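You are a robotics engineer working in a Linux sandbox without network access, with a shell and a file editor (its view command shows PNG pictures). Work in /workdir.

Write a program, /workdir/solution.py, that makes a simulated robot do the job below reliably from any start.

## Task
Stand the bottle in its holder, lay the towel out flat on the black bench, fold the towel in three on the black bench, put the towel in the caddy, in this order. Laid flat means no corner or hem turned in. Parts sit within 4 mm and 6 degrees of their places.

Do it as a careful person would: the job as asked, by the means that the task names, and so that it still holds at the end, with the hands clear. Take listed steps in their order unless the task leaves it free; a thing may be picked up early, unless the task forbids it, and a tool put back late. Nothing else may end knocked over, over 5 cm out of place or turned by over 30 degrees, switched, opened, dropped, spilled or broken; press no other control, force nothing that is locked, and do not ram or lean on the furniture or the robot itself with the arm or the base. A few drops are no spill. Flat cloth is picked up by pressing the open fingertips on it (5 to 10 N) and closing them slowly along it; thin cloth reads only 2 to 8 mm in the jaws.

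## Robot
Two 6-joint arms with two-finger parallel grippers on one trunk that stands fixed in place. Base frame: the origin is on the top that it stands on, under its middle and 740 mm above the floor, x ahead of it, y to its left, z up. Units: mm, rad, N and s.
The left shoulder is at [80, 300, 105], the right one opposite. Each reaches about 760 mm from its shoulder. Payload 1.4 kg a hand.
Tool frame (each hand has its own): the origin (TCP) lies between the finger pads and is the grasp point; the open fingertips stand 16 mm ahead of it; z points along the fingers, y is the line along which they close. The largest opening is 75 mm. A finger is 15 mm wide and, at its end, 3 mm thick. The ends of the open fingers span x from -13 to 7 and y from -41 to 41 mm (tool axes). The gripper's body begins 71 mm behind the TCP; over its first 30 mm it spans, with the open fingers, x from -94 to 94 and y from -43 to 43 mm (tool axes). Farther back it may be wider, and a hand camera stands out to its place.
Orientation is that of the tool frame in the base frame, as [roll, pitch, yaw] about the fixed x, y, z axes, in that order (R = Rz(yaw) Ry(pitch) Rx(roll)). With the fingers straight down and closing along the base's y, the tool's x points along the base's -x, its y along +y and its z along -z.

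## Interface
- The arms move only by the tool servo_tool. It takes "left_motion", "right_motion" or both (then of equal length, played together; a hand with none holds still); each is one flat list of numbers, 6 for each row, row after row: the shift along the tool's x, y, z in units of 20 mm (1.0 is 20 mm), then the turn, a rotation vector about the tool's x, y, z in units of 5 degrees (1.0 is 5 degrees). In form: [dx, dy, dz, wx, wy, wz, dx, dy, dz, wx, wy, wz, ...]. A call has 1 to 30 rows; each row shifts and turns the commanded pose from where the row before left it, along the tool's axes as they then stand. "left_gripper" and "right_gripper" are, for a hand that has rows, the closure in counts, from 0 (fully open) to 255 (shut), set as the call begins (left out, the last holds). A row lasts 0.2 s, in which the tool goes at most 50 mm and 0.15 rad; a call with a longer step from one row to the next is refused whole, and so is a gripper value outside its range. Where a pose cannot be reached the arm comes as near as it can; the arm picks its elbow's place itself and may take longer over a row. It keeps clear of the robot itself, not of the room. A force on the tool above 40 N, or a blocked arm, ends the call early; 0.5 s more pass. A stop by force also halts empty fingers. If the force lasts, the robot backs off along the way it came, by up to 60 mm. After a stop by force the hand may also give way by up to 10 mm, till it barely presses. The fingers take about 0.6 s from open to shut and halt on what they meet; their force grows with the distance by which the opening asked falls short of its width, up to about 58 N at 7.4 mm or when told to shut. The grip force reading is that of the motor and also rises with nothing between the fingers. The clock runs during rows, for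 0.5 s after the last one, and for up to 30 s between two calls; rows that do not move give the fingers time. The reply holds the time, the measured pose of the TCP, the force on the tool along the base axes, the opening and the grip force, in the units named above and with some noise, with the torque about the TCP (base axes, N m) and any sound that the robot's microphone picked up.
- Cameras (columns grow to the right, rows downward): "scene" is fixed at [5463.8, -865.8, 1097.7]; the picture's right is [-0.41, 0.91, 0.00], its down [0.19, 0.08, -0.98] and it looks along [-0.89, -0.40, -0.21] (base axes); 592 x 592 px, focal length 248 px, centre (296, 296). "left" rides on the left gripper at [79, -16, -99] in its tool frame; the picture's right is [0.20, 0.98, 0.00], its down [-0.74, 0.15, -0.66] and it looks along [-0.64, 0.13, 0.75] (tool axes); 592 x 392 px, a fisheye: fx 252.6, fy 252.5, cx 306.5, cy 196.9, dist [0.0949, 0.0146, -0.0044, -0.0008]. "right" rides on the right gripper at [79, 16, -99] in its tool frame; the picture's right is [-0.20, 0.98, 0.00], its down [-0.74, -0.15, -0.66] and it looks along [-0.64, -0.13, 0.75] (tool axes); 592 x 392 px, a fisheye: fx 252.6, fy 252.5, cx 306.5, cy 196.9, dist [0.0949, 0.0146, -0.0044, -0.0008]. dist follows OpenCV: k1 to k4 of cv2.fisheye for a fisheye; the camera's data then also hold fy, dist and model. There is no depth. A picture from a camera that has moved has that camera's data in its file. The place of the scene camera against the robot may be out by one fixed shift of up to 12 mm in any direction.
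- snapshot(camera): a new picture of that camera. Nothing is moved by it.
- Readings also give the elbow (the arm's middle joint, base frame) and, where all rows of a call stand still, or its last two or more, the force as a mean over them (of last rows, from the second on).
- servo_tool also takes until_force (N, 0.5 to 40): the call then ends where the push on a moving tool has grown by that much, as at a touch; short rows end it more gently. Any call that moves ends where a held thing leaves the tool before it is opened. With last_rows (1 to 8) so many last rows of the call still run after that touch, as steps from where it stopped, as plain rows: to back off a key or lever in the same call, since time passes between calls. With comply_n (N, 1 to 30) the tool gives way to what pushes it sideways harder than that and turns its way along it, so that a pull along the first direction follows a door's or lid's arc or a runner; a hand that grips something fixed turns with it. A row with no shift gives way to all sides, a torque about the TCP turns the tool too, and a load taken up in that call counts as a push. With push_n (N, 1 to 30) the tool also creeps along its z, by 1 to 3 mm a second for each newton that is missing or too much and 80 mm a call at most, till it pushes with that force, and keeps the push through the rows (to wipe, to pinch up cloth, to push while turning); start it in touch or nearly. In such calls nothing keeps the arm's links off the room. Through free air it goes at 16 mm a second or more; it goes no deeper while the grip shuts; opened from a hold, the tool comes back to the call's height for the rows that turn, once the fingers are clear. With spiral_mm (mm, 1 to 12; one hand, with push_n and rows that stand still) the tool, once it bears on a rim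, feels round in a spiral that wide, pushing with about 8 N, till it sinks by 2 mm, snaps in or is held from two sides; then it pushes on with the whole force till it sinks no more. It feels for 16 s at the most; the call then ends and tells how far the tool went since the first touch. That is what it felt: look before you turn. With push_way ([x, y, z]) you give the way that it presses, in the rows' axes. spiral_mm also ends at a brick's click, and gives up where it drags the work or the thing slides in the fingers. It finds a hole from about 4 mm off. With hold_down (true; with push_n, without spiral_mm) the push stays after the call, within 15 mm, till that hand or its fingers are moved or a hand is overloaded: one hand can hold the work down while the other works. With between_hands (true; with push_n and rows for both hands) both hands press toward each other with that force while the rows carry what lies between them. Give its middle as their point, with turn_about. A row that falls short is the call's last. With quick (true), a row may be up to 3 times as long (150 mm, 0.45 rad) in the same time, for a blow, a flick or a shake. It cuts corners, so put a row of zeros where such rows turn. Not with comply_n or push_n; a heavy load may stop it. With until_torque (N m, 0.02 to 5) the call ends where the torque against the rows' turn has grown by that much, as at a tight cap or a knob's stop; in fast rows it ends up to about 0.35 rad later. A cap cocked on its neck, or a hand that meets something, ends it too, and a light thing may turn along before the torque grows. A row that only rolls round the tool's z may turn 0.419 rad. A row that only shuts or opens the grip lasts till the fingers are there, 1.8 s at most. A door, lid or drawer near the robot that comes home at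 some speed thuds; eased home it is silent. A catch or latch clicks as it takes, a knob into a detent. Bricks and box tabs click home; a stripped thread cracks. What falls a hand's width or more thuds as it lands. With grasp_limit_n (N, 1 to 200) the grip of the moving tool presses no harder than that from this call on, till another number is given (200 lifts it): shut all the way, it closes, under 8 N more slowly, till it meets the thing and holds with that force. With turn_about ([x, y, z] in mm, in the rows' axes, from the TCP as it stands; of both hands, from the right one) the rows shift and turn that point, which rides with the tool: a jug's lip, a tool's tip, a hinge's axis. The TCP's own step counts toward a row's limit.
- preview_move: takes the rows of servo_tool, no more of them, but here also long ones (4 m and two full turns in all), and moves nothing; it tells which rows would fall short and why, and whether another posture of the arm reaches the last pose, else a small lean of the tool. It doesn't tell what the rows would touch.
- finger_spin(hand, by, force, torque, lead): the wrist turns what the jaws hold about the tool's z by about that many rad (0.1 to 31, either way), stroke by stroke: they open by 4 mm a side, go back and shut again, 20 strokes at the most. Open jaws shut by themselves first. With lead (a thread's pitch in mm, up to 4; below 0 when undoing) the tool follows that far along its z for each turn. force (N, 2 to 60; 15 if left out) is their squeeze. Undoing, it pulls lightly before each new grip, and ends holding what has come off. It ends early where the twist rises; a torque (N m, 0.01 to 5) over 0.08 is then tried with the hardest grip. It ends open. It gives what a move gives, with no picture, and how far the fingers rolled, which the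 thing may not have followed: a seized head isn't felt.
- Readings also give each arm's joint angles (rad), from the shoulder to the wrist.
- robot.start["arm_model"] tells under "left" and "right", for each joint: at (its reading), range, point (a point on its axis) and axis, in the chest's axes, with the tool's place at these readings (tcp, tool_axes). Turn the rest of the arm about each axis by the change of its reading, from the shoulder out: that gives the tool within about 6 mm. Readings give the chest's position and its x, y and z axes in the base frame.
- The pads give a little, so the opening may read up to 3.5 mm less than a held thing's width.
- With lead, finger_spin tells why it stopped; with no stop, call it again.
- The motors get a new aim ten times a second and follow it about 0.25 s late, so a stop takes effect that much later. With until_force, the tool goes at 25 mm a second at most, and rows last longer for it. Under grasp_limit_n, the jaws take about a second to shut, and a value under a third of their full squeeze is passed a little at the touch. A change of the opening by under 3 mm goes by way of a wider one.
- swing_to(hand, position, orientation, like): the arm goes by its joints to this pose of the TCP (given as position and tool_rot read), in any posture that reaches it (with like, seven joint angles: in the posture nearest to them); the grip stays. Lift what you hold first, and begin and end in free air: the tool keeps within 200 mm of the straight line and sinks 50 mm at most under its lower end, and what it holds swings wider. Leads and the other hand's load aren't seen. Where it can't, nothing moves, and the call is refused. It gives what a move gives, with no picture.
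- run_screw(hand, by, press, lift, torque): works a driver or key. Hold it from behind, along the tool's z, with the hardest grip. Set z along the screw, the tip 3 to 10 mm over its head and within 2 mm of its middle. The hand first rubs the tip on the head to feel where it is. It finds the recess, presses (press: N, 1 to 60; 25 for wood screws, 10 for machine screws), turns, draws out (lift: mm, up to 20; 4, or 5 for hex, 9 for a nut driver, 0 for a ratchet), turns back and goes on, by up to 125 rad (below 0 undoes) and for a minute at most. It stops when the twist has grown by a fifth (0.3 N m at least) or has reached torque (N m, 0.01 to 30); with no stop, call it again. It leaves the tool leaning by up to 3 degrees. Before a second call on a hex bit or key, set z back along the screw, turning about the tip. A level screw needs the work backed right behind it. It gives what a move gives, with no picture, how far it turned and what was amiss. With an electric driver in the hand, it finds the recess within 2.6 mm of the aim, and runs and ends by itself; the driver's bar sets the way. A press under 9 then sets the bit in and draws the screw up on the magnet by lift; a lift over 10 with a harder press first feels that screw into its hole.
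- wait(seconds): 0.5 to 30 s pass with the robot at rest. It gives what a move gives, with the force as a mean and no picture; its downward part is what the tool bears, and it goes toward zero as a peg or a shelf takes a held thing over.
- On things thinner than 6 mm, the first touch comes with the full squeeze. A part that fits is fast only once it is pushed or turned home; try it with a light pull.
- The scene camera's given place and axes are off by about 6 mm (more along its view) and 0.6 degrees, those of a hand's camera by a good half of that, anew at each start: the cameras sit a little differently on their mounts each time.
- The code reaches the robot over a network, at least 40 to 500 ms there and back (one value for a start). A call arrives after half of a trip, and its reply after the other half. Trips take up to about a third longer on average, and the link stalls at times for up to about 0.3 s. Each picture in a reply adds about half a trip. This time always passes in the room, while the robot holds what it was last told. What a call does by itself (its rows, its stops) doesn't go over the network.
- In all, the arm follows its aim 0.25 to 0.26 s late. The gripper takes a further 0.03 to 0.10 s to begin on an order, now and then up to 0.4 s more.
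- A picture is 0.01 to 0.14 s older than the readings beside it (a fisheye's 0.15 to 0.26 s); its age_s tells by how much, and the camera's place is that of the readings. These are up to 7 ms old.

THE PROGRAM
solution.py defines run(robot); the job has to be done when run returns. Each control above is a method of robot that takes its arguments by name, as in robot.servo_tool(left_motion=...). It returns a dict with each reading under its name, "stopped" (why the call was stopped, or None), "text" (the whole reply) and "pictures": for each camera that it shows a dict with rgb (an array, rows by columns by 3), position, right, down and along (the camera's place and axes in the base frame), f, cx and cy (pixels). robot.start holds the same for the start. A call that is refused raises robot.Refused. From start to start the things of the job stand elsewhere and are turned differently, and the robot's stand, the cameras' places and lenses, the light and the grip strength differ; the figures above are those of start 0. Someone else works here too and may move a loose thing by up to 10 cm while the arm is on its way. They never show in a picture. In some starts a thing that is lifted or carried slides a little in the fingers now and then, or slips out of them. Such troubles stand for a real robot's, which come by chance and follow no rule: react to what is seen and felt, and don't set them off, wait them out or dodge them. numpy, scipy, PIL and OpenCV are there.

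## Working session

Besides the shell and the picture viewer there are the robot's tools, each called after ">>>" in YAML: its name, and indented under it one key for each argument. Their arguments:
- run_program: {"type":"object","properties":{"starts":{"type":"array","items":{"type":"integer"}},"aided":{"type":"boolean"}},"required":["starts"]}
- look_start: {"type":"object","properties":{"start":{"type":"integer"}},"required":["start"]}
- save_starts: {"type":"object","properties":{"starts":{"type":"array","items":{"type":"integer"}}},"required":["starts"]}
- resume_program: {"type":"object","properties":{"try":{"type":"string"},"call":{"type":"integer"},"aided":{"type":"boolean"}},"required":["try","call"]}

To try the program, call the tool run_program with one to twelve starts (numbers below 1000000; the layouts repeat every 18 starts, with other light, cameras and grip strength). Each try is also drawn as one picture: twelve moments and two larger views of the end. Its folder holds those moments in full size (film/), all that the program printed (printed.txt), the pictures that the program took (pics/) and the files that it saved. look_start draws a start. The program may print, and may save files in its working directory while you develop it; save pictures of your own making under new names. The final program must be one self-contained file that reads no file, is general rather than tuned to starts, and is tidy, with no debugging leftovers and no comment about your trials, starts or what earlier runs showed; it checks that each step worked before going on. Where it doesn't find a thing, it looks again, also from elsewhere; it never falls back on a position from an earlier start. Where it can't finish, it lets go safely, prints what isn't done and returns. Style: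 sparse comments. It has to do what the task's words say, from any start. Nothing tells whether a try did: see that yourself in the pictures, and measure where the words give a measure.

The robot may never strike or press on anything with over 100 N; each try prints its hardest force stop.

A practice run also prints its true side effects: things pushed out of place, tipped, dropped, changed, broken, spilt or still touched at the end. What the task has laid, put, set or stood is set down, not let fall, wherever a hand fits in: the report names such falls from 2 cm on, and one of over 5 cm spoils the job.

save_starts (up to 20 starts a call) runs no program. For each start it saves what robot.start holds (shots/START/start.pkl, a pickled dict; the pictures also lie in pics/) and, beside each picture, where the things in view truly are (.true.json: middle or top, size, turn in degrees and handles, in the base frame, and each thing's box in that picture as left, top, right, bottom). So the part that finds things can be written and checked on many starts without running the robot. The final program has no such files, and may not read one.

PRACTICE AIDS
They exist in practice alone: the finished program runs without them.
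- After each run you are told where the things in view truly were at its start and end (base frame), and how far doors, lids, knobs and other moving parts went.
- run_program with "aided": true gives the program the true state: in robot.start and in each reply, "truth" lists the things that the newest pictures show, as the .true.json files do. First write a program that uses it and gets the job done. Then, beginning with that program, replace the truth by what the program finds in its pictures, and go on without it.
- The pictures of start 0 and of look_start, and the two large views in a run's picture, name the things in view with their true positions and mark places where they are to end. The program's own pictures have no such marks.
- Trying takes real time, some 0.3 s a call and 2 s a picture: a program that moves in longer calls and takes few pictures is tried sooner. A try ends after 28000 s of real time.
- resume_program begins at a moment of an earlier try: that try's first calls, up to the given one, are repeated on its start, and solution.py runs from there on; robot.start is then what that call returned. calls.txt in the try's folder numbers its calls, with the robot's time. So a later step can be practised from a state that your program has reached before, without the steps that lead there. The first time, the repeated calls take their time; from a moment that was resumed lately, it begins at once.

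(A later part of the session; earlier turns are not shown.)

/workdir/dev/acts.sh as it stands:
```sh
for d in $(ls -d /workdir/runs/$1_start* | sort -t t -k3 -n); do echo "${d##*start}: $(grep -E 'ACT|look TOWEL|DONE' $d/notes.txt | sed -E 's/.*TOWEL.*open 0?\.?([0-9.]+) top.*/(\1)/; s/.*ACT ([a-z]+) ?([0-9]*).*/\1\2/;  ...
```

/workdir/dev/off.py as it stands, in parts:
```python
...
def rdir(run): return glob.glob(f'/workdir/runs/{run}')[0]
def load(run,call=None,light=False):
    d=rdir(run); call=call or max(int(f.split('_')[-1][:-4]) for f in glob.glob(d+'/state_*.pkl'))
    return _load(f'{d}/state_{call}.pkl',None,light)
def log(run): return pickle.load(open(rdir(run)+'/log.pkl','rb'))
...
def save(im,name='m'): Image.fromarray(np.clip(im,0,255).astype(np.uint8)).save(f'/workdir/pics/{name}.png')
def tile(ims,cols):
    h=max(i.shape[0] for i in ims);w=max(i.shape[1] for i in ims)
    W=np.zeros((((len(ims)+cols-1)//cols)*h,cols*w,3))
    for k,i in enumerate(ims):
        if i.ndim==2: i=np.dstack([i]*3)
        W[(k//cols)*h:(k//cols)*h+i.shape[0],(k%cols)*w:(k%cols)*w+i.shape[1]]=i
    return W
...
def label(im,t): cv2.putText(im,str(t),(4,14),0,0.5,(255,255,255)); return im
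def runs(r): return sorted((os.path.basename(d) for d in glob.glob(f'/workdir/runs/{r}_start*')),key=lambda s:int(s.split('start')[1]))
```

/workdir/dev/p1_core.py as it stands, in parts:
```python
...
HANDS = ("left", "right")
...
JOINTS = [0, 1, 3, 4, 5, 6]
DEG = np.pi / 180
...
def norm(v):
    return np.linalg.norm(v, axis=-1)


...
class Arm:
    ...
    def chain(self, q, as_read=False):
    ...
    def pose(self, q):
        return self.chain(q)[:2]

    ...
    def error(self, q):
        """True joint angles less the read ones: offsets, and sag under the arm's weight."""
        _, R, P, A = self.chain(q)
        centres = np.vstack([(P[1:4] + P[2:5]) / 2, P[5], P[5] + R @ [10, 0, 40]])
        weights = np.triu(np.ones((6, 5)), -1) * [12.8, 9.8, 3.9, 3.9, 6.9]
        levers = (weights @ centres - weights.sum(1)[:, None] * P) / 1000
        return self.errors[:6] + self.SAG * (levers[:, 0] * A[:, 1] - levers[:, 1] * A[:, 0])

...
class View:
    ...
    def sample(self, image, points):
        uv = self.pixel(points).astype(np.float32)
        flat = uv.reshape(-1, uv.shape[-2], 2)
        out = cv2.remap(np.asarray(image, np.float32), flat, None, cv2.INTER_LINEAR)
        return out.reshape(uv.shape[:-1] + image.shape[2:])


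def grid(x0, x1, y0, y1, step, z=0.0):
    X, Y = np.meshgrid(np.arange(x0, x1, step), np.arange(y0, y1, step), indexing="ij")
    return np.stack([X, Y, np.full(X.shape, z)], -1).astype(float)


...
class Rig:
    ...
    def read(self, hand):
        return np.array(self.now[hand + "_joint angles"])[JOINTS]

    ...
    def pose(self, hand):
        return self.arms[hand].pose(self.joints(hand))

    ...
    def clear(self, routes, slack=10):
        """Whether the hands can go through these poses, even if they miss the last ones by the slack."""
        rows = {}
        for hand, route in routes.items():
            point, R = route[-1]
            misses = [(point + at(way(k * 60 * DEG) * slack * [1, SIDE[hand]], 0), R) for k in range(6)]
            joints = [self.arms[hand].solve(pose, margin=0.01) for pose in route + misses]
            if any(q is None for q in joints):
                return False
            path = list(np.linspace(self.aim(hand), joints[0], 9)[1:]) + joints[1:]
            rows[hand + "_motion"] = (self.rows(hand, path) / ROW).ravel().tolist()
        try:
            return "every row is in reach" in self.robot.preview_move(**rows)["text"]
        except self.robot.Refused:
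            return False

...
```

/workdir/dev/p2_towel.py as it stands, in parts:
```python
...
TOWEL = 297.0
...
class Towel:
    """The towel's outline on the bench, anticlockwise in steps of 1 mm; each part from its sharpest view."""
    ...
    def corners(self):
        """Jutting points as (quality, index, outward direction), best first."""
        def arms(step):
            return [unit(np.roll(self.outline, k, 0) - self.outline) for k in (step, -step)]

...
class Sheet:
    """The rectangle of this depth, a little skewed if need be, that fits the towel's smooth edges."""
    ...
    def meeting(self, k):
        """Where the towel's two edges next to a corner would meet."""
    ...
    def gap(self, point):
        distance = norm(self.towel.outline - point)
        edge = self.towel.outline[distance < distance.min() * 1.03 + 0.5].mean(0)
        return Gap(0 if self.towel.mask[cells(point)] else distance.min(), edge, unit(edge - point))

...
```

```bash
cd /workdir/dev; grep -H "laid flipped" ../runs/049_start*/notes.txt ../runs/044_start*/notes.txt | sed 's/.*runs.//; s/.notes.txt//' ; cat > q.py <<'E'
from off import *
for s in (0,9):
    run=f'049_start{s}'; L=log(run); rig=load(run,light=True)
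    for i,(n,kw,r) in enumerate(L[:112]):
        if n=='preview_move' and i>70: print(i,r['text'][:700].replace('\n',' | '))
E
python3 q.py
```

```text
049_start0:#90 t=158.0 laid flipped 141 28 16
049_start1:#129 t=212.0 laid flipped 139 7 0
049_start10:#88 t=182.1 laid flipped 136 7 0
049_start2:#67 t=117.5 laid flipped 109 16 24
049_start2:#131 t=231.9 laid flipped 137 7 0
049_start3:#132 t=244.5 laid flipped 125 10 0
049_start3:#193 t=356.1 laid flipped 141 7 0
049_start3:#268 t=511.4 laid flipped 143 7 0
049_start4:#143 t=240.9 laid flipped 138 7 0
049_start5:#65 t=129.7 laid flipped 109 19 32
049_start8:#115 t=214.2 laid flipped 138 7 0
049_start9:#111 t=212.8 laid flipped 141 28 16
044_start0:#88 t=155.9 laid flipped 139 0
044_start1:#109 t=185.2 laid flipped 141 0
044_start10:#86 t=180.6 laid flipped 104 0
044_start10:#108 t=229.4 laid flipped 86 0
044_start10:#131 t=275.4 laid flipped 105 0
044_start10:#153 t=324.7 laid flipped 90 0
044_start10:#175 t=369.7 laid flipped 97 0
044_start10:#197 t=419.3 laid flipped 91 0
044_start10:#219 t=464.3 laid flipped 110 0
044_start10:#241 t=508.8 laid flipped 93 0
044_start14:#110 t=210.2 laid flipped 139 0
044_start16:#91 t=183.0 laid flipped 98 0
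044_start16:#140 t=295.7 laid flipped 139 0
044_start16:#184 t=398.1 laid flipped 139 0
044_start17:#89 t=153.3 laid flipped 140 0
044_start3:#111 t=205.9 laid flipped 111 0
044_start3:#199 t=424.6 laid flipped 72 0
044_start3:#223 t=481.0 laid flipped 148 0
044_start3:#250 t=535.0 laid flipped 139 0
044_start4:#97 t=214.0 laid flipped 138 0
044_start8:#112 t=215.3 laid flipped 138 0
044_start8:#180 t=360.5 laid flipped 138 0
73 every row is in reach
83 left hand would fall short: row 9 (row 9: the arm would meet the robot's body; short by 18.0 mm and 0.0 rad; no clear posture reaches the last pose from here; it does with the tool turned by [0.052, 0.244, -0.07] rad about the base axes) | right hand would fall short: row 9, 12 (row 9: the arm would meet the robot's body; short by 20.0 mm and 0.0 rad; no clear posture reaches the last pose from here; it does with the tool turned by [-0.052, 0.244, 0.07] rad about the base axes)
84 left hand would fall short: row 9 (row 9: the arm would meet the robot's body; short by 6.0 mm and 0.0 rad; no clear posture reaches the last pose from here; it does with the tool turned by [0.07, 0.227, -0.105] rad about the base axes) | right hand would fall short: row 9 (row 9: the arm would meet the robot's body; short by 8.0 mm and 0.0 rad; no clear posture reaches the last pose from here; it does with the tool turned by [-0.07, 0.227, 0.105] rad about the base axes)
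85 left hand would fall short: row 9 (row 9: the arm would meet the robot's body; short by 16.0 mm and 0.0 rad; no clear posture reaches the last pose from here; it does with the tool turned by [0.035, 0.262, -0.052] rad about the base axes) | right hand would fall short: row 9 (row 9: the arm would meet the robot's body; short by 13.0 mm and 0.0 rad; no clear posture reaches the last pose from here; it does with the tool turned by [-0.244, 0.0, -0.105] rad about the base axes)
86 left hand would fall short: row 9 (row 9: the arm would meet the robot's body; short by 5.0 mm and 0.0 rad; no clear posture reaches the last pose from here; it does with the tool turned by [0.052, 0.227, -0.105] rad about the base axes) | right hand would fall short: row 9 (row 9: the arm would meet the robot's body; short by 5.0 mm and 0.0 rad; no clear posture reaches the last pose from here; it does with the tool turned by [-0.209, 0.157, 0.017] rad about the base axes)
87 left hand would fall short: row 9 (row 9: the arm would meet the robot's body; short by 6.0 mm and 0.0 rad; no clear posture reaches the last pose from here; it does with the tool turned by [0.017, 0.262, -0.052] rad about the base axes) | right hand would fall short: row 9 (row 9: the arm would meet the robot's body; short by 4.0 mm and 0.0 rad; another posture of the arm reaches the last pose)
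88 every row is in reach
75 every row is in reach
94 every row is in reach
104 left hand would fall short: row 9, 12 (row 9: the arm would meet the robot's body; short by 17.0 mm and 0.0 rad; no clear posture reaches the last pose from here; it does with the tool turned by [0.052, 0.244, -0.07] rad about the base axes) | right hand would fall short: row 9 (row 9: the arm would meet the robot's body; short by 21.0 mm and 0.0 rad; no clear posture reaches the last pose from here; it does with the tool turned by [-0.227, 0.0, -0.14] rad about the base axes)
105 right hand would fall short: row 9, 13 (row 9: the arm would meet the robot's body; short by 8.0 mm and 0.0 rad; no clear posture reaches the last pose from here; it does with the tool turned by [-0.07, 0.227, 0.122] rad about the base axes)
106 left hand would fall short: row 9 (row 9: the arm would meet the robot's body; short by 8.0 mm and 0.0 rad; no clear posture reaches the last pose from here; it does with the tool turned by [0.035, 0.244, -0.07] rad about the base axes) | right hand would fall short: row 9 (row 9: the arm would meet the robot's body; short by 14.0 mm and 0.0 rad; no clear posture reaches the last pose from here; it does with the tool turned by [-0.244, 0.0, -0.105] rad about the base axes)
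107 right hand would fall short: row 9 (row 9: the arm would meet the robot's body; short by 8.0 mm and 0.0 rad; no clear posture reaches the last pose from here; it does with the tool turned by [-0.209, 0.157, 0.017] rad about the base axes)
108 right hand would fall short: row 9 (row 9: the arm would meet the robot's body; short by 4.0 mm and 0.0 rad; another posture of the arm reaches the last pose)
109 every row is in reach
```

```bash
cd /workdir/dev; grep -n -A36 "^def spread" ../runs/044_start0/solution.py | cut -c1-200; sh acts.sh 044; python3 seq.py 1.25 6 049_start3:2: 049_start1:1:6 049_start8:1:5
```

```text
1338:def spread(rig, site, corners, axes):
1339-    """Hang the towel taut from one hem and lay it down, trailing toward the robot."""
1340-    take_hem(rig, corners, axes)
1341-    tips = np.array([rig.pose(hand)[0] for hand in HANDS])
1342-    flipped = left_of(tips[1] - tips[0]) @ sum(corner.inward for corner in corners.values()) < 0
1343-    x, reached = np.clip(tips[:, 0].mean(), 240, 380), min(norm(tips[0] - tips[1]) / 2, 130)
1344-    move_pair(rig, [{hand: raised(rig.pose(hand), 25) for hand in HANDS},
1345-                    pair(x, reached, 70, np.interp(reached, [60, 110], [32, 18]))], 20)
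1346-    for half in [half for half in (103, 118, 133, 148) if half > reached + 5]:
1347-        move_pair(rig, [pair(x, half, 70, 18)], 10, still=2)
1348-        reached = (rig.pose("left")[0][1] - rig.pose("right")[0][1]) / 2
1349-        if reached < half - 8:
1350-            break
1351-    if not all(holding(rig, hand) for hand in HANDS):
1352-        raise Trouble("the towel slipped out of the fingers")
1353-    half, near = reached + 4, np.clip(site.front - 290, 147, 170)
1354-    lean, run = np.interp(half, [80, 100, 135], [26, 18, 7]), min(375, site.front + 20 - near)
1355-    lean, tilt = next(((max(lean, 8 + tilt / 3), tilt) for tilt in (32, 24, 16) if flipped and rig.clear(
1356-        {hand: [pair(near - back, half - 7, 10, max(lean, 8 + tilt / 3), tilt)[hand] for back in (0, 20)] for hand in HANDS}, 3)), (lean, 0))
1357-    move_pair(rig, [pair((x + near + run) / 2, half, 190, lean + 5), pair(near + run, half, 315, lean)], still=2)
1358-    path = [(run, 0, np.interp(run, [265, 380], [240, 295])), (265, 0, 240), (140, 0, 130), (30, 4, 25), (0, 7, 8)]
1359-    move_pair(rig, [pair(near + ahead, half - slack, z, lean, tilt) for ahead, slack, z in path], 24, still=1)
1360-    note("laid", "flipped" if flipped else "straight", round(half), tilt); tw(rig, 'laid'); mark(rig, 'laid')
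1361-    release(rig, 16 if flipped else 36)
1362-    if flipped:
1363-        move_pair(rig, [pair(near - 20, half - 7, 10, lean, tilt)], 10)
1364-    lift_off(rig, HANDS, 60)
1365-
1366-
1367-def within_reach(rig, hand, place):
1368-    for centre, room in ((rig.arms[hand].base, 175), (0, 125)):
1369-        place = centre + unit(place - centre) * max(room, norm(place - centre))
1370-    return place
1371-
1372-
1373-def touch(rig, strokes, newtons):
1374-    """Draw shut fingers over the towel, each hand from one place to another. Tells whether the arms had room for it."""
--
1452:def spread_again(rig, site, sheet, by_near):
1453-    """Lay a mostly open towel anew, from its near or its far hem."""
1454-    for ends in ((0, 1), (2, 3))[::1 if by_near else -1]:
1455-        grips = hem_grips(rig, [sheet.tip(k) for k in ends])
1456-        if grips:
1457-            return spread(rig, site, *grips)
1458-    slide(rig, sheet, site.home)
1459-
1460-
1461-def open_out(rig, site, towel):
1462-    """Lay a crumpled towel out from the best hem, or bring it where the hands have room."""
1463-    hems = towel.hems()[:8]
1464-    for quality, *ends in hems:
1465-        if quality < 0.5 * hems[0][0] and norm(towel.centre - site.home) > 40:
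1466-            break
1467-        grips = hem_grips(rig, [(towel.outline[i], outward) for _, i, outward in ends])
1468-        if grips:
1469-            return spread(rig, site, *grips)
1470-    note("drag", towel.centre)
1471-    drag(rig, towel, site.home)
1472-
1473-
1474-class Smoothing:
1475-    """What has been tried on the towel's faults since it was last laid, and what to try next."""
1476-
1477-    def __init__(self):
1478-        self.treated, self.slides = [], 0
1479-
1480-    def failures(self, sheet, depth, edge):
1481-        return sum(norm(edge - sheet.centre - place) < 50 and depth > 0.75 * before for place, before in self.treated)
1482-
1483-    def faults(self, sheet):
1484-        return [gap for gap in sheet.gaps() if gap[0] > (6 if self.failures(sheet, *gap[:2]) < 3 else 11)]
1485-
1486-    def choose(self, sheet):
1487-        """The fault that the fingertips can stroke out next, or None if the towel has to be laid anew."""
1488-        faults = self.faults(sheet)
0: (36) open (92) again51 (98) wipe10 (97) wipe14 (98) wipe10 (98) wipe6 (98) wipe6 (98) nudge8 (98) wipe9 
1: (3) open (92) again56 (96) wipe13 (97) wipe12 (97) wipe8 (98) wipe8 (99) DONE 
3: (35) open (69) open (32) open (13) open (17) open (36) open (48) open (66) open (97) wipe10 
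4: (4) open (85) wipe32 (92) again46 (98) wipe9 (97) wipe12 (97) wipe10 (98) nudge10 (97) wipe14 (98) wipe7 
6: (33) open (98) wipe12 (96) wipe19 (96) wipe18 (98) wipe12 (98) wipe10 (99) nudge13 (99) wipe12 (99) slide 
7: (34) open (94) wipe20 (97) wipe13 (99) wipe7 (98) nudge10 (98) wipe7 (98) wipe12 (98) DONE 
8: (35) open (93) again47 (98) wipe9 (98) wipe11 (98) wipe12 (96) nudge13 (96) again16 (99) DONE 
10: (33) open (73) open (7) open (71) open (69) open (71) open (71) open (69) open (73) open 
11: 
14: (41) open (9) again54 (99) wipe11 (98) wipe10 (98) nudge9 (97) wipe12 (98) wipe7 (99) slide (1.0) wipe6 
16: (32) open (88) again75 (89) wipe13 (89) again72 (98) wipe11 (97) nudge10 (97) again16 (99) wipe12 (99) DONE 
17: (36) open (94) again43 (98) wipe11 (99) wipe11 (98) wipe7 (98) DONE 
```

View /workdir/pics/m.png

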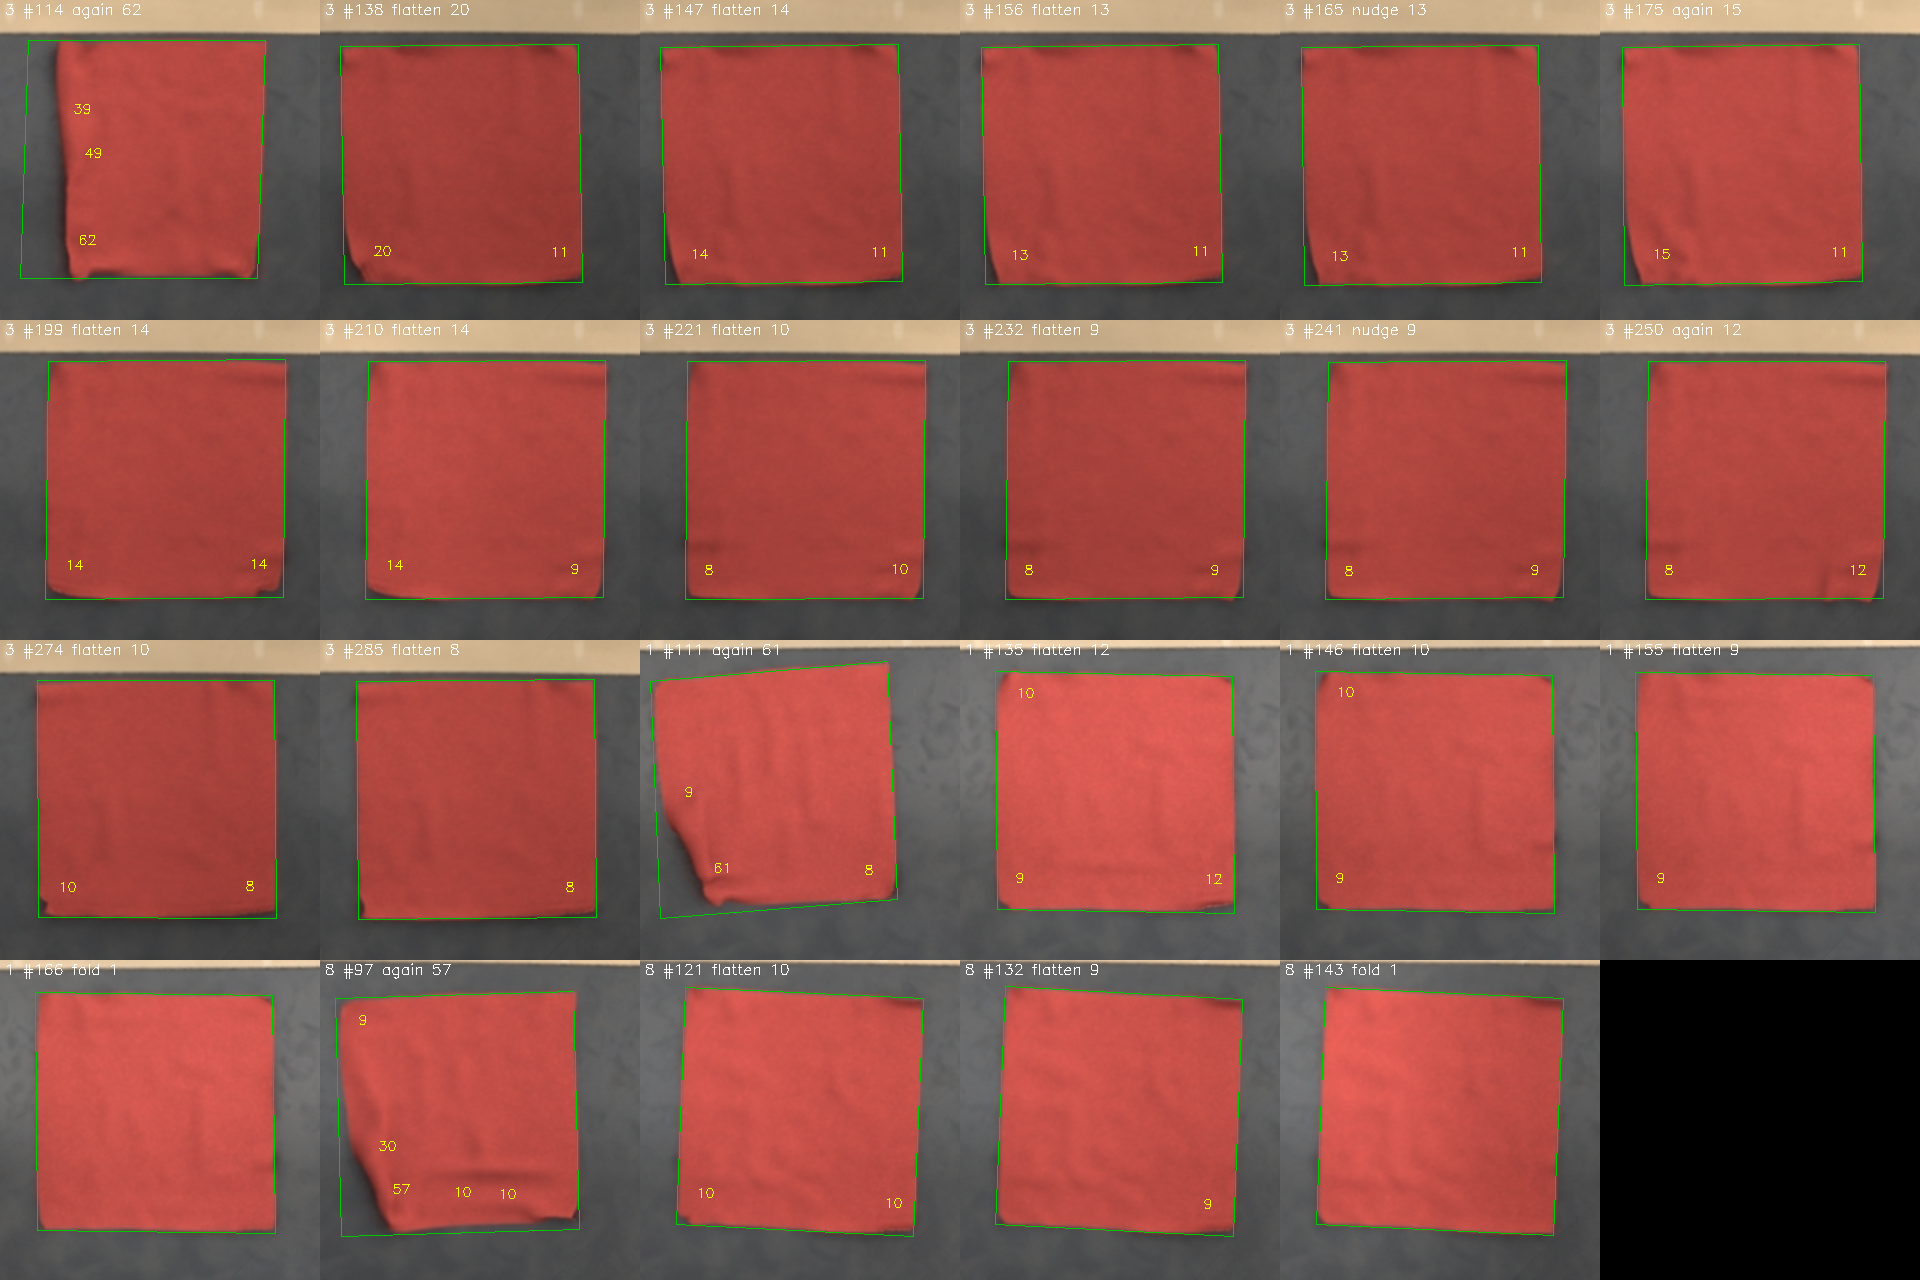

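```bash
cd /workdir/dev; cat > q.py <<'E'
from off import *
import re,copy
from multiprocessing import Pool
def job(run):
    out=[]; txt=open(rdir(run)+'/notes.txt').read(); last={}
    for m in re.finditer(r'#(\d+) t=\S+ look TOWEL (\[\[.*\]\]) open (\S+)',txt):
        c=int(m[1]); C=np.array(eval(m[2]))
        if float(m[3])<0.94: continue
        try: o=load(run,c,light=True).site.views
        except Exception: continue
        T=Towel(o); S=Sheet(T); one={v.hand:Towel([v]) for v in o[:2]}
        for k in range(4):
            g=S.gap(S.meeting(k)); t=C[np.argmin(norm(C[:,:2]-S.corners[k]))]
            if g.depth>25 or (k in last and norm(last[k]-t)<3): continue
            last[k]=t
            S2=copy.copy(S); S2.towel=one['right' if k in (0,3) else 'left']
            g2=S2.gap(S2.meeting(k)); hid=S2.towel.hidden[np.argmin(norm(S2.towel.outline-g2.edge))]
            # crop
            ims=[]
            for v in (o[0],o[1])[::1 if k in (0,3) else -1]:
                p=S.meeting(k); G=grid(p[0]-35,p[0]+35,p[1]-35,p[1]+35,0.7,1.5); ims.append(np.ascontiguousarray(v.sample(v.rgb,G)[::-1,::-1]*1.3).clip(0,255).astype(np.uint8))
            out.append((run,c,k,g.depth,g2.depth,hid,t[2],np.hstack(ims)))
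    return out
if __name__=='__main__':
    R=sum(Pool(2).map(job,runs('049')+runs('044')),[])
    pickle.dump(R,open('/tmp/gaps.pkl','wb'))
    print(len(R))
    B=sorted([r for r in R if r[3]>7.3],key=lambda r:-r[4])
    print(len(B),sum(r[5] for r in B))
    print('sound corners, opposite gap pct',np.percentile([r[4] for r in R if r[3]<=7.3],[50,90,99]))
    save(tile([label(r[7],f'{r[3]:.0f} {r[4]:.0f} z{r[6]} k{r[2]} {r[0][1:3]}.{r[0][9:]}') for r in B[:117]],9))
E
time python3 q.py
```

```text
260
107 0
sound corners, opposite gap pct [ 2.8  7.  14.5]
real	0m45.035s
user	1m22.527s
sys	0m3.404s
```

View /workdir/pics/m.png

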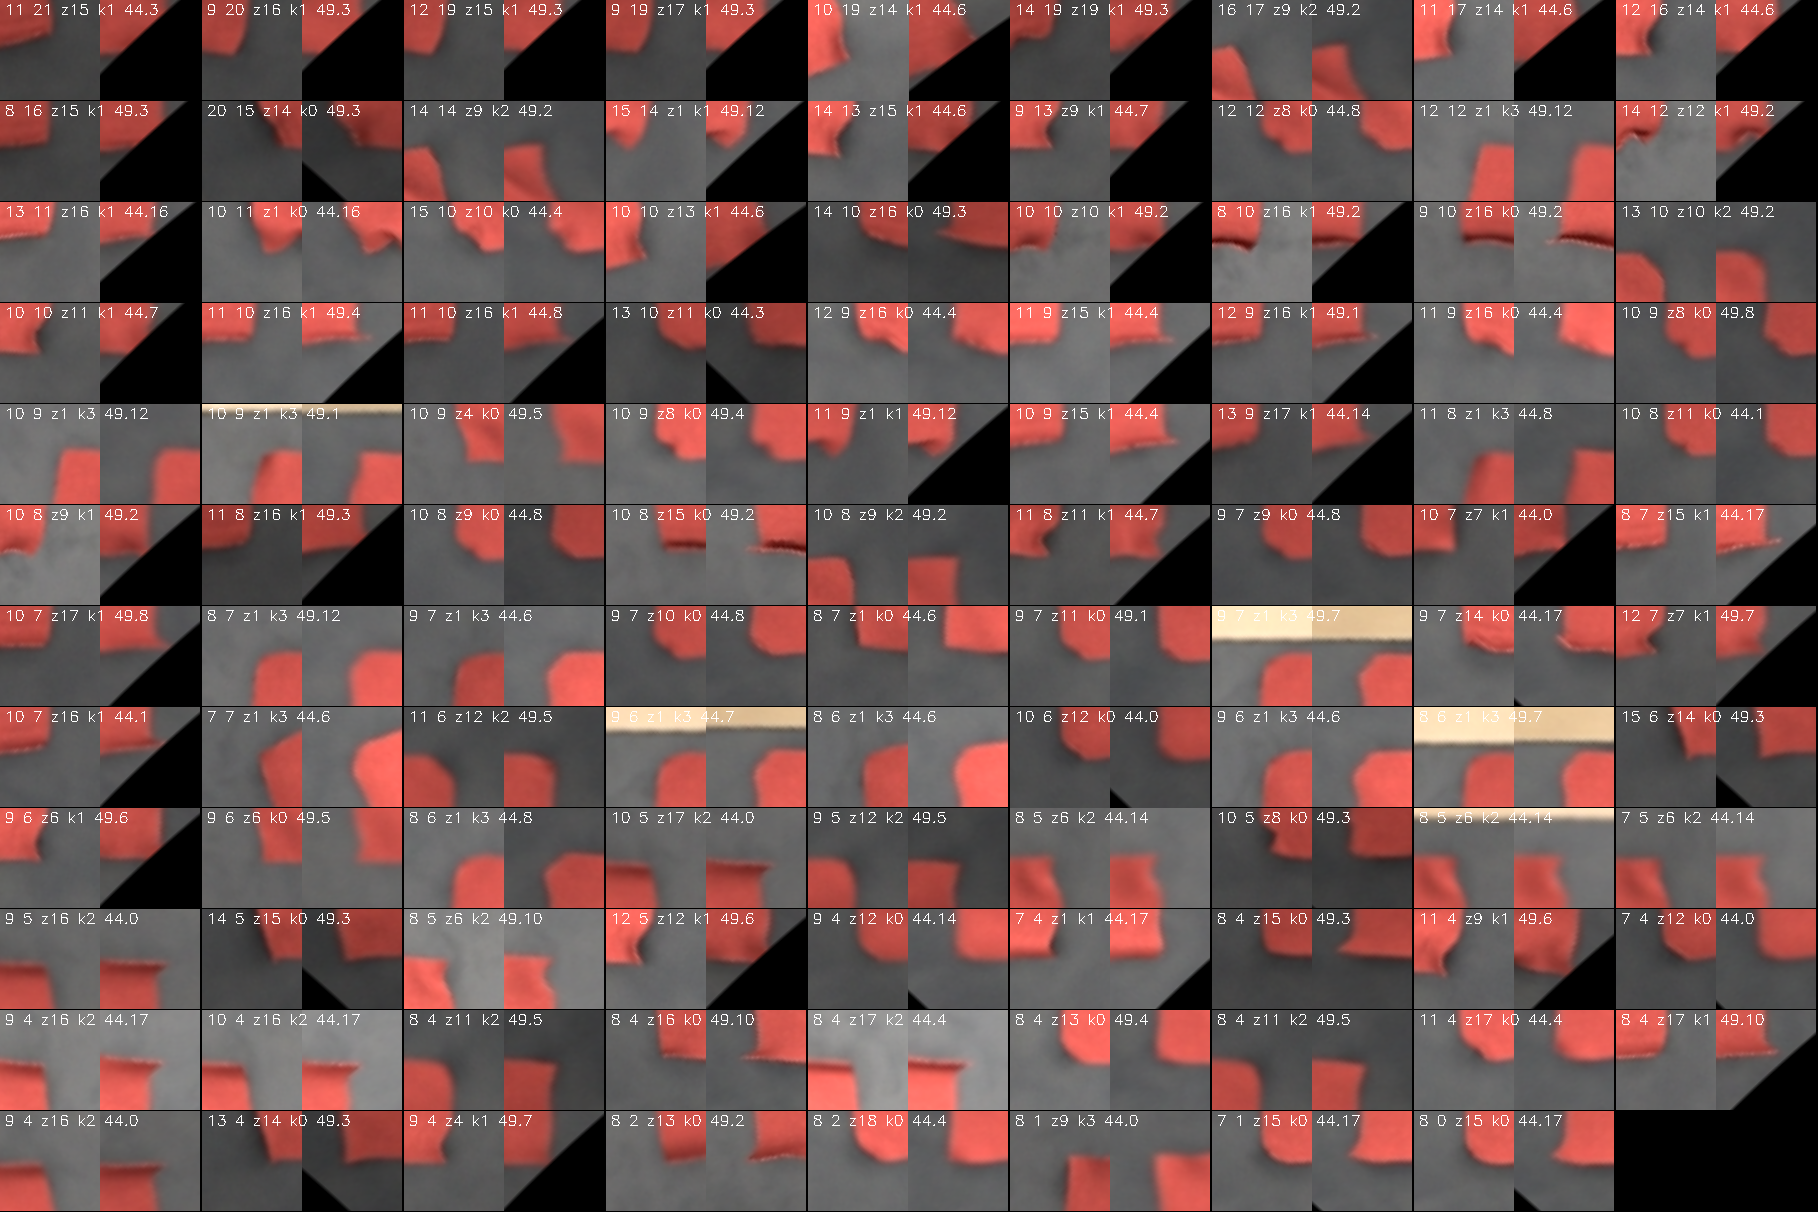

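```bash
cd /workdir/dev; for s in 5 6 3 4; do echo == $s; grep -B4 -A3 -E "stopped\] .*(arm|right hand\): the held)" ../runs/049_start$s/notes.txt | sed 's/array//g; s/  */ /g' | cut -c1-300; done; grep -A3 -B1 "ACT wipe 22" ../runs/049_start4/notes.txt | cut -c1-200;  cat > q.py <<'E'
from off import *
for s in (5,6):
    run=f'049_start{s}'; L=log(run); rig=load(run,light=True)
    k=[i for i,(n,kw,r) in enumerate(L) if n=='servo_tool' and 'other arm' in (r['stopped'] or '')][0]
    for i in range(k-4,k+2):
        n,kw,r=L[i]
        print(i,n,{a:(len(b)//6 if 'motion' in a else b) for a,b in kw.items()},r.get('stopped'))
        if 'left_position' in r:
            for h in HANDS: print('   ',h,r[h+'_position'],np.array(r[h+'_joint angles'])[JOINTS]/DEG, r['_sent'][h]/DEG,r[h+'_ft_force'])
E
python3 q.py
```

```text
== 5
#143 t=294.9 stroked {'left': ([[160, 113], [170, 78]], ([169. , 85.2, 1.6]))}
#147 t=302.9 look TOWEL [[453, 142, 6], [440, -145, 11], [168, -146, 17], [160, 137, 6]] open 0.97 top 17.0
#147 t=302.9 MARK look
#147 t=302.9 ACT wipe 9 [153. 137.5]
#150 t=302.9 [stopped] stopped in row 30 (left hand): the arm was blocked (arm near the other arm); the commanded pose is now the measured one
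#160 t=330.6 look TOWEL [[453, 142, 6], [440, -145, 11], [168, -146, 17], [160, 137, 6]] open 0.97 top 17.0
#160 t=330.6 MARK look
#160 t=330.6 ACT nudge 9 [ 426.7 -143.9]
== 6
#23 t=44.4 MARK surveyed
#27 t=55.9 grip right [118.1 30. ] [ 66.7 -99. 0. ]
#37 t=71.3 [stopped] stopped in row 9 (right hand): the held thing left the tool; the commanded pose is now the measured one
#46 t=91.5 grip right [123.2 30. ] [111.6 -53.4 0. ]
#66 t=122.2 seen [231. -6.5] [378.5 558.9]
#68 t=126.1 grip left [-60.8 30. ] [231. -6.5 0. ]
--
#148 t=281.9 stroked {'right': ([[161, -119], [171, -84]], ([168.1, -94.6, 5.3]))}
#152 t=289.8 look TOWEL [[433, -155, 1], [428, 136, 1], [145, 145, 8], [141, -140, 7]] open 0.98 top 9.0
#152 t=289.8 MARK look
#152 t=289.8 ACT wipe 9 [ 152.9 -140.7]
#158 t=300.6 [stopped] stopped in row 1 (left hand): the arm was blocked (forearm on the other arm); the commanded pose is now the measured one
#168 t=322.5 look TOWEL [[433, -155, 1], [428, 136, 1], [145, 145, 8], [141, -140, 7]] open 0.98 top 9.0
#168 t=322.5 MARK look
#168 t=322.5 ACT flat
== 3
#77 t=132.9 ACT open
#80 t=141.0 corner left [195.1 45.4] [201.6 45.5]
#81 t=141.0 corner right [ 177.5 -103.9] [ 179.7 -103.8]
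#84 t=148.4 pinched [2.9, 10.5]
#85 t=148.4 [stopped] stopped in row 7 (right hand): the held thing left the tool; the commanded pose is now the measured one
#96 t=172.5 look TOWEL [[335, -72, 3], [374, -13, 1], [175, 43, 1], [157, -92, 6]] open 0.39 top 51.0
#96 t=172.5 MARK look
#96 t=172.5 ACT open
== 4
#71 t=156.1 MARK look
#71 t=156.1 ACT wipe 22 [169.5  23.2]
#98 t=180.9 look TOWEL [[442, -123, 1], [435, 166, 1], [173, 88, 1], [165, -119, 1]] open 0.88 top 20.0
#98 t=180.9 MARK look
#98 t=180.9 ACT wipe 22 [168.6  24.2]
#125 t=206.3 look TOWEL [[442, -123, 1], [435, 166, 1], [173, 88, 1], [165, -119, 1]] open 0.88 top 20.0
#125 t=206.3 MARK look
#125 t=206.3 ACT again 22
146 snapshot {'camera': 'left'} None
147 snapshot {'camera': 'right'} None
148 preview_move {'left_motion': 15, 'right_motion': 15} None
149 preview_move {'left_motion': 15, 'right_motion': 15} None
150 servo_tool {'right_motion': 30, 'right_gripper': 255, 'left_motion': 30, 'left_gripper': 255} stopped in row 30 (left hand): the arm was blocked (arm near the other arm); the commanded pose is now the measured one
    left [177.3, 111.4, 84.4] [ 58.5  -9.4 121.5  59.   86.2 -16.8] [ 64.9  -8.4 124.5  57.4  88.  -26.6] [-0.2, 0.2, -2.0]
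    right [176.7, -65.7, 90.8] [ 59.9 -14.2 125.5  45.3  80.9 -13.1] [ 65.9 -14.1 129.2  43.   82.3 -22.9] [-1.1, -0.7, -0.6]
151 servo_tool {'right_motion': 4, 'right_gripper': 51, 'left_motion': 4, 'left_gripper': 51} None
    left [177.1, 111.3, 84.4] [ 58.5  -9.4 121.5  59.   86.2 -16.5] [ 58.5  -9.4 121.5  59.   86.2 -16.8] [-0.1, -0.6, -0.3]
    right [176.4, -65.3, 91.3] [ 60.  -14.2 125.4  45.4  80.8 -13. ] [ 59.9 -14.2 125.5  45.3  80.9 -13.1] [-0.5, -0.3, -0.4]
154 preview_move {'right_motion': 15, 'left_motion': 15} None
155 servo_tool {'right_motion': 30, 'right_gripper': 255, 'left_motion': 30, 'left_gripper': 255} None
    left [166.5, 94.9, 66.8] [ 60.  -11.2 127.2  50.6  81.1 -20.6] [ 63.7 -11.4 129.8  48.8  81.8 -25. ] [-0.1, -0.1, 2.0]
    right [158.0, -121.0, 70.7] [ 61.9  -8.8 124.4  60.4  84.3 -25.6] [ 64.5  -7.9 125.8  59.4  85.  -30.6] [2.1, 0.4, 1.9]
156 servo_tool {'right_motion': 2, 'right_gripper': 255, 'left_motion': 2, 'left_gripper': 255} None
    left [159.0, 101.9, 57.6] [ 62.  -11.4 129.4  50.5  81.8 -24.4] [ 63.7 -11.4 129.8  48.8  81.8 -25. ] [1.4, 4.7, 1.4]
    right [150.9, -129.9, 63.4] [ 63.9  -8.8 126.4  61.   84.7 -30.4] [ 64.5  -7.9 125.8  59.4  85.  -30.6] [0.6, -5.2, 1.2]
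157 servo_tool {'right_motion': 3, 'left_motion': 3} None
    left [157.6, 102.3, 25.9] [ 62.3  -9.  135.   42.6  81.8 -24.4] [ 63.8  -8.9 135.5  40.7  81.8 -24.9] [0.9, 2.8, 2.1]
    right [149.0, -130.4, 32.2] [ 64.4  -6.5 131.9  53.5  84.7 -30.4] [ 64.5  -5.5 131.5  51.5  85.  -30.6] [0.5, -2.6, 2.3]
158 servo_tool {'right_motion': 13, 'left_motion': 13} stopped in row 1 (left hand): the arm was blocked (forearm on the other arm); the commanded pose is now the measured one
    left [157.0, 104.5, 25.3] [ 62.1  -9.  135.1  43.   81.8 -24.5] [ 65.4  -4.5 139.   36.7  82.5 -23.4] [0.0, 0.1, -0.2]
    right [147.8, -133.3, 32.0] [ 64.3  -6.5 132.   54.1  84.7 -30.4] [ 57.2  -8.5 139.2  47.4  84.4 -37.9] [0.4, 0.2, 0.2]
159 servo_tool {'right_motion': 4, 'right_gripper': 51, 'left_motion': 4, 'left_gripper': 51} None
    left [157.4, 103.6, 25.1] [ 62.2  -8.9 135.1  42.8  81.9 -24.5] [ 62.1  -9.  135.1  43.   81.8 -24.5] [0.2, 1.2, -0.4]
    right [148.6, -132.0, 31.7] [ 64.2  -6.5 132.   53.7  84.7 -30.4] [ 64.3  -6.5 132.   54.1  84.7 -30.4] [-0.2, 0.0, -0.3]
```

```bash
cd /workdir/dev; cat > q.py <<'E'
from off import *
def pts(a,q):
    tip,R,P,A=a.chain(q); return tip,R,P,A
for s,i in ((5,150),(6,156),(6,158)):
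    run=f'049_start{s}'; L=log(run); rig=load(run,light=True); r=L[i][2]
    for h in HANDS:
        a=rig.arms[h]; rd=np.array(r[h+'_joint angles'])[JOINTS]; tip,R,P,A=a.chain(rd+a.error(rd))
        print(s,i,h,'tip',tip,'z',R[:,2]*100,'P2..5',*P[2:])
rows=[]
for run in runs('049'):
    L=log(run); rig=load(run,light=True)
    for i,(n,kw,r) in enumerate(L):
        if n!='servo_tool' or i<23: continue
        C=[]
        for h in HANDS:
            a=rig.arms[h]; rd=np.array(r[h+'_joint angles'])[JOINTS]; tip,R,P,A=a.chain(rd+a.error(rd)); C.append((tip,P))
        d=norm(C[0][1][2:,None]-C[1][1][None,2:]); 
        rows.append((d.min(),run,i,np.unravel_index(d.argmin(),d.shape),norm(C[0][0]-C[1][0]),C[0][0],r['left_ft_force'][1],r['right_ft_force'][1],r['left_gripper_width'],r['stopped']))
for r in sorted(rows,key=lambda r:r[0])[:30]: print(round(r[0]),r[1],r[2],int(r[3][0])+2,int(r[3][1])+2,round(r[4]),*r[5:])
E
python3 q.py | cut -c1-220
```

```text
5 150 left tip [169.4 118.1  65.8] z [ -0.1 -13.9 -99. ] P2..5 [ 44.6 321.3 361.5] [174.7 108.1 325.8] [200.2  67.5 257. ] [179.7  96.1 217.3]
5 150 right tip [168.  -76.5  68. ] z [  3.2  35.1 -93.6] P2..5 [  34.6 -336.3  358.4] [ 161.9 -121.2  323.8] [193.7 -68.9 266.5] [176.1 -88.8 220.7]
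6 156 left tip [167.1  82.4  51.5] z [  0.  -30.4 -95.3] P2..5 [ 42.9 329.1 370.6] [158.6 113.5 309.8] [186.6  62.5 249.3] [168.7  85.3 205. ]
6 156 right tip [ 158.4 -128.6   51.4] z [ -1.5   7.1 -99.7] P2..5 [  49.  -320.3  370.2] [ 158.7 -101.3  310.2] [178.8 -62.4 238.6] [160.6 -95.3 201.2]
6 158 left tip [165.8  84.6  19.4] z [ -0.5 -29.6 -95.5] P2..5 [ 48.1 319.4 372.5] [158.5 113.4 277.9] [186.1  62.9 216.9] [168.1  86.1 172.8]
6 158 right tip [ 155.5 -131.7   20.2] z [ -2.3   5.6 -99.8] P2..5 [  53.8 -310.7  371.6] [ 157.6 -100.5  278.6] [176.8 -62.6 206.2] [158.6 -96.1 169.4]
124 049_start6 157 4 4 211 [166.1  82.3  20. ] 2.8 -2.6 0.2 None
125 049_start6 159 4 4 214 [165.9  83.9  19. ] 1.2 0.0 59.9 None
126 049_start6 156 4 4 211 [167.1  82.4  51.5] 4.7 -5.2 0.2 None
126 049_start6 155 4 4 195 [175.3  75.3  61.3] -0.1 0.4 0.2 None
126 049_start6 158 4 4 217 [165.8  84.6  19.4] 0.1 0.2 0.2 stopped in row 1 (left hand): the arm was blocked (forearm on the other arm); the commanded pose is now the measured one
131 049_start7 76 4 4 165 [145.7  62.5  20.2] -1.3 0.1 40.1 None
132 049_start7 73 4 4 167 [147.   62.6  71.5] -0.3 1.6 40.1 None
133 049_start7 78 4 4 161 [152.8  58.6   4.4] 0.4 0.1 2.3 None
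135 049_start7 77 4 4 167 [147.4  63.4   4.3] 0.1 0.2 40.0 None
136 049_start8 86 4 4 120 [117.1  93.5   5.6] 0.8 0.4 3.0 None
136 049_start4 195 4 5 196 [195.2 140.   53.9] 0.7 -6.2 0.2 None
136 049_start10 56 4 4 142 [168.5 102.   19. ] -0.4 -0.2 40.2 None
137 049_start5 151 4 4 194 [169.1 118.1  65.8] -0.6 -0.3 59.8 None
137 049_start5 150 4 4 195 [169.4 118.1  65.8] 0.2 -0.7 0.2 stopped in row 30 (left hand): the arm was blocked (arm near the other arm); the commanded pose is now the measured one
137 049_start8 85 4 4 130 [110.   97.1   5.8] 0.8 -0.8 39.7 None
137 049_start4 60 4 4 140 [212.8 102.5   6.1] -0.7 -1.1 2.8 None
137 049_start10 58 4 4 137 [181.2  97.7   4.7] -0.7 -1.0 1.9 None
137 049_start10 53 4 4 144 [165.9 104.5  70.8] 1.1 0.4 40.2 None
138 049_start10 52 4 4 145 [166.2 104.7  70.8] 2.8 2.1 40.2 None
138 049_start8 84 4 4 131 [107.2  96.4  21.2] -0.3 1.2 39.9 None
138 049_start3 103 4 4 117 [215.7  42.9   9.9] 1.3 -1.2 3.3 None
138 049_start4 58 4 4 143 [208.7 103.8  21.2] 0.3 -0.7 40.0 None
139 049_start10 57 4 4 144 [173.4 101.6   4.2] 1.0 -2.5 39.8 None
139 049_start3 101 4 4 124 [205.3  47.1  21.3] 0.2 0.5 40.3 None
140 049_start10 90 4 4 255 [175.9 128.1 106.8] 0.8 -0.4 35.8 None
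140 049_start4 196 4 5 197 [195.6 139.1  21.2] 0.5 -6.9 0.2 None
140 049_start4 59 4 4 147 [207.3 106.3   6.1] 0.4 -1.1 39.6 None
140 049_start3 102 4 4 120 [208.6  44.2   9.6] 1.0 0.3 40.0 None
140 049_start4 194 4 5 199 [203.6 137.5  61.4] 2.3 2.8 0.2 None
141 049_start3 84 4 4 111 [216.2  28.7   9.9] 0.6 -3.4 2.9 None
```

```bash
cd /workdir/dev; cat > q.py <<'E'
from off import *
def balls(a,q):
    tip,R,P,A=a.chain(q); out=A[4]*np.sign(A[4]@(P[4]-P[5]))
    return np.array([P[3],P[4],P[4]+out*28,P[5]]),out
rows=[]
for run in runs('049'):
    L=log(run); rig=load(run,light=True)
    for i,(n,kw,r) in enumerate(L):
        if n!='servo_tool' or i<23: continue
        C=[];T=[]
        for h in HANDS:
            a=rig.arms[h]; rd=np.array(r[h+'_joint angles'])[JOINTS]; q=rd+a.error(rd); C.append(balls(a,q)[0]); T.append(a.pose(q)[0])
        d=norm(C[0][:,None]-C[1][None]); 
        rows.append((d.min(),run,i,np.unravel_index(d.argmin(),d.shape),norm(T[0]-T[1]),T[0],r['left_ft_force'][1],r['right_ft_force'][1],r['left_gripper_width'],r['stopped']))
for r in sorted(rows,key=lambda r:r[0])[:60]: print(round(r[0]),r[1],r[2],int(r[3][0]),int(r[3][1]),round(r[4]),*r[5:])
print(rig.arms['left'].points,rig.arms['left'].axes,rig.arms['left'].tip)
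E
python3 q.py | cut -c1-130
```

```text
77 049_start6 157 2 2 211 [166.1  82.3  20. ] 2.8 -2.6 0.2 None
78 049_start6 159 2 2 214 [165.9  83.9  19. ] 1.2 0.0 59.9 None
78 049_start6 156 2 2 211 [167.1  82.4  51.5] 4.7 -5.2 0.2 None
79 049_start6 158 2 2 217 [165.8  84.6  19.4] 0.1 0.2 0.2 stopped in row 1 (left hand): the arm was blocked (forearm on the other 
80 049_start6 155 2 2 195 [175.3  75.3  61.3] -0.1 0.4 0.2 None
85 049_start7 76 2 2 165 [145.7  62.5  20.2] -1.3 0.1 40.1 None
87 049_start7 73 2 2 167 [147.   62.6  71.5] -0.3 1.6 40.1 None
89 049_start7 78 2 2 161 [152.8  58.6   4.4] 0.4 0.1 2.3 None
89 049_start8 86 2 2 120 [117.1  93.5   5.6] 0.8 0.4 3.0 None
90 049_start7 77 2 2 167 [147.4  63.4   4.3] 0.1 0.2 40.0 None
90 049_start8 85 2 2 130 [110.   97.1   5.8] 0.8 -0.8 39.7 None
91 049_start10 56 2 2 142 [168.5 102.   19. ] -0.4 -0.2 40.2 None
91 049_start5 151 2 2 194 [169.1 118.1  65.8] -0.6 -0.3 59.8 None
91 049_start5 150 2 2 195 [169.4 118.1  65.8] 0.2 -0.7 0.2 stopped in row 30 (left hand): the arm was blocked (arm near the other 
91 049_start7 87 2 2 260 [153.7 130.2 105.8] 0.2 -0.9 36.3 None
92 049_start10 53 2 2 144 [165.9 104.5  70.8] 1.1 0.4 40.2 None
92 049_start10 52 2 2 145 [166.2 104.7  70.8] 2.8 2.1 40.2 None
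92 049_start10 90 2 2 255 [175.9 128.1 106.8] 0.8 -0.4 35.8 None
93 049_start10 58 2 2 137 [181.2  97.7   4.7] -0.7 -1.0 1.9 None
93 049_start8 84 2 2 131 [107.2  96.4  21.2] -0.3 1.2 39.9 None
93 049_start7 85 2 2 255 [154.8 127.7   8.6] -2.2 1.2 2.2 None
93 049_start3 134 2 2 233 [170.3 117.2 106.2] 1.3 0.3 36.1 None
94 049_start10 57 2 2 144 [173.4 101.6   4.2] 1.0 -2.5 39.8 None
94 049_start3 132 2 2 227 [173.6 112.5  13.3] -1.6 2.0 2.1 None
94 049_start3 133 2 2 230 [169.7 115.1  10.7] 0.7 1.6 36.1 None
94 049_start2 70 2 2 206 [155.9 103.5 105.2] 1.3 0.5 15.8 None
95 049_start7 86 2 2 258 [153.4 129.1   8.1] -2.0 1.1 36.3 None
95 049_start2 69 2 2 204 [155.6 102.4   8.9] 3.9 -1.4 15.8 None
95 049_start4 60 2 2 140 [212.8 102.5   6.1] -0.7 -1.1 2.8 None
96 049_start7 157 2 2 252 [138.5 123.7  19.1] 0.1 -0.4 40.0 None
96 049_start10 88 2 2 253 [177.  126.6   8.3] -1.5 1.7 1.8 None
96 049_start3 110 2 2 189 [170.7  93.2 106.1] 1.9 0.0 36.1 None
96 049_start4 58 2 2 143 [208.7 103.8  21.2] 0.3 -0.7 40.0 None
96 049_start5 85 2 2 247 [178.6 124.3   7.7] -2.0 0.1 1.9 None
96 049_start10 89 2 2 254 [176.4 127.9   8.4] -1.7 1.1 35.8 None
96 049_start3 109 2 2 186 [170.8  92.5  12.3] -0.3 1.1 36.1 None
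97 049_start5 86 2 2 249 [178.  125.6   7.8] -1.3 1.8 35.6 None
97 049_start3 108 2 2 186 [171.3  92.   12.4] -1.2 0.1 3.0 None
97 049_start5 188 2 2 241 [159.2 118.7  20.4] 0.7 0.5 39.9 None
97 049_start5 87 2 2 253 [177.4 128.6 104.9] -1.4 0.1 35.6 None
97 049_start3 103 2 2 117 [215.7  42.9   9.9] 1.3 -1.2 3.3 None
97 049_start3 101 2 2 124 [205.3  47.1  21.3] 0.2 0.5 40.3 None
98 049_start10 131 2 2 247 [163.3 131.2  22.1] 0.1 0.6 40.0 None
98 049_start7 153 2 2 255 [138.  126.6  71.4] -0.9 0.4 40.0 None
98 049_start4 59 2 2 147 [207.3 106.3   6.1] 0.4 -1.1 39.6 None
98 049_start7 154 2 2 255 [137.9 126.9  71.1] -0.2 -0.8 40.0 None
98 049_start5 190 2 2 241 [166.  119.3   1.3] 0.3 1.8 2.7 None
98 049_start5 189 2 2 244 [159.7 120.3   2. ] -2.8 1.8 39.7 None
99 049_start2 67 2 2 201 [174.3 100.   10.3] -0.2 2.5 2.0 None
99 049_start7 159 2 2 255 [143.5 127.3   2.9] -1.6 0.4 2.1 None
99 049_start10 65 2 2 204 [175.5 102.8 105. ] 0.7 -0.1 36.1 None
99 049_start3 102 2 2 120 [208.6  44.2   9.6] 1.0 0.3 40.0 None
99 049_start3 84 2 2 111 [216.2  28.7   9.9] 0.6 -3.4 2.9 None
99 049_start7 158 2 2 257 [136.7 127.7   3.3] -1.1 0.7 40.0 None
100 049_start2 68 2 2 203 [173.8 101.2   9.2] 0.7 2.5 15.8 None
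100 049_start0 66 2 2 203 [183.7 100.1  13.9] -1.9 2.6 2.7 None
100 049_start10 133 2 2 249 [166.5 132.3   3. ] -1.0 0.6 2.1 None
100 049_start1 107 2 2 195 [177.7  97.2 106.6] 0.1 0.0 35.4 None
100 049_start3 83 2 2 118 [215.3  30.6   9.4] 0.1 -0.4 39.9 None
100 049_start1 172 2 2 248 [166.8 126.   20.1] -0.6 1.3 39.8 None
[[ 60.1 300.1  64.2]
 [ 80.1 299.9 105.1]
 [192.8 299.  343.9]
 [444.8 296.9 355.6]
 [483.2 296.6 281.1]
 [443.1 296.8 246.4]] [[ 0.  0. -1.]
 [ 0.  1.  0.]
 [ 0.  1.  0.]
 [ 0.  1.  0.]
 [ 1. -0. -0.]
 [ 0.  0.  1.]] [397. 296. 100.]
```

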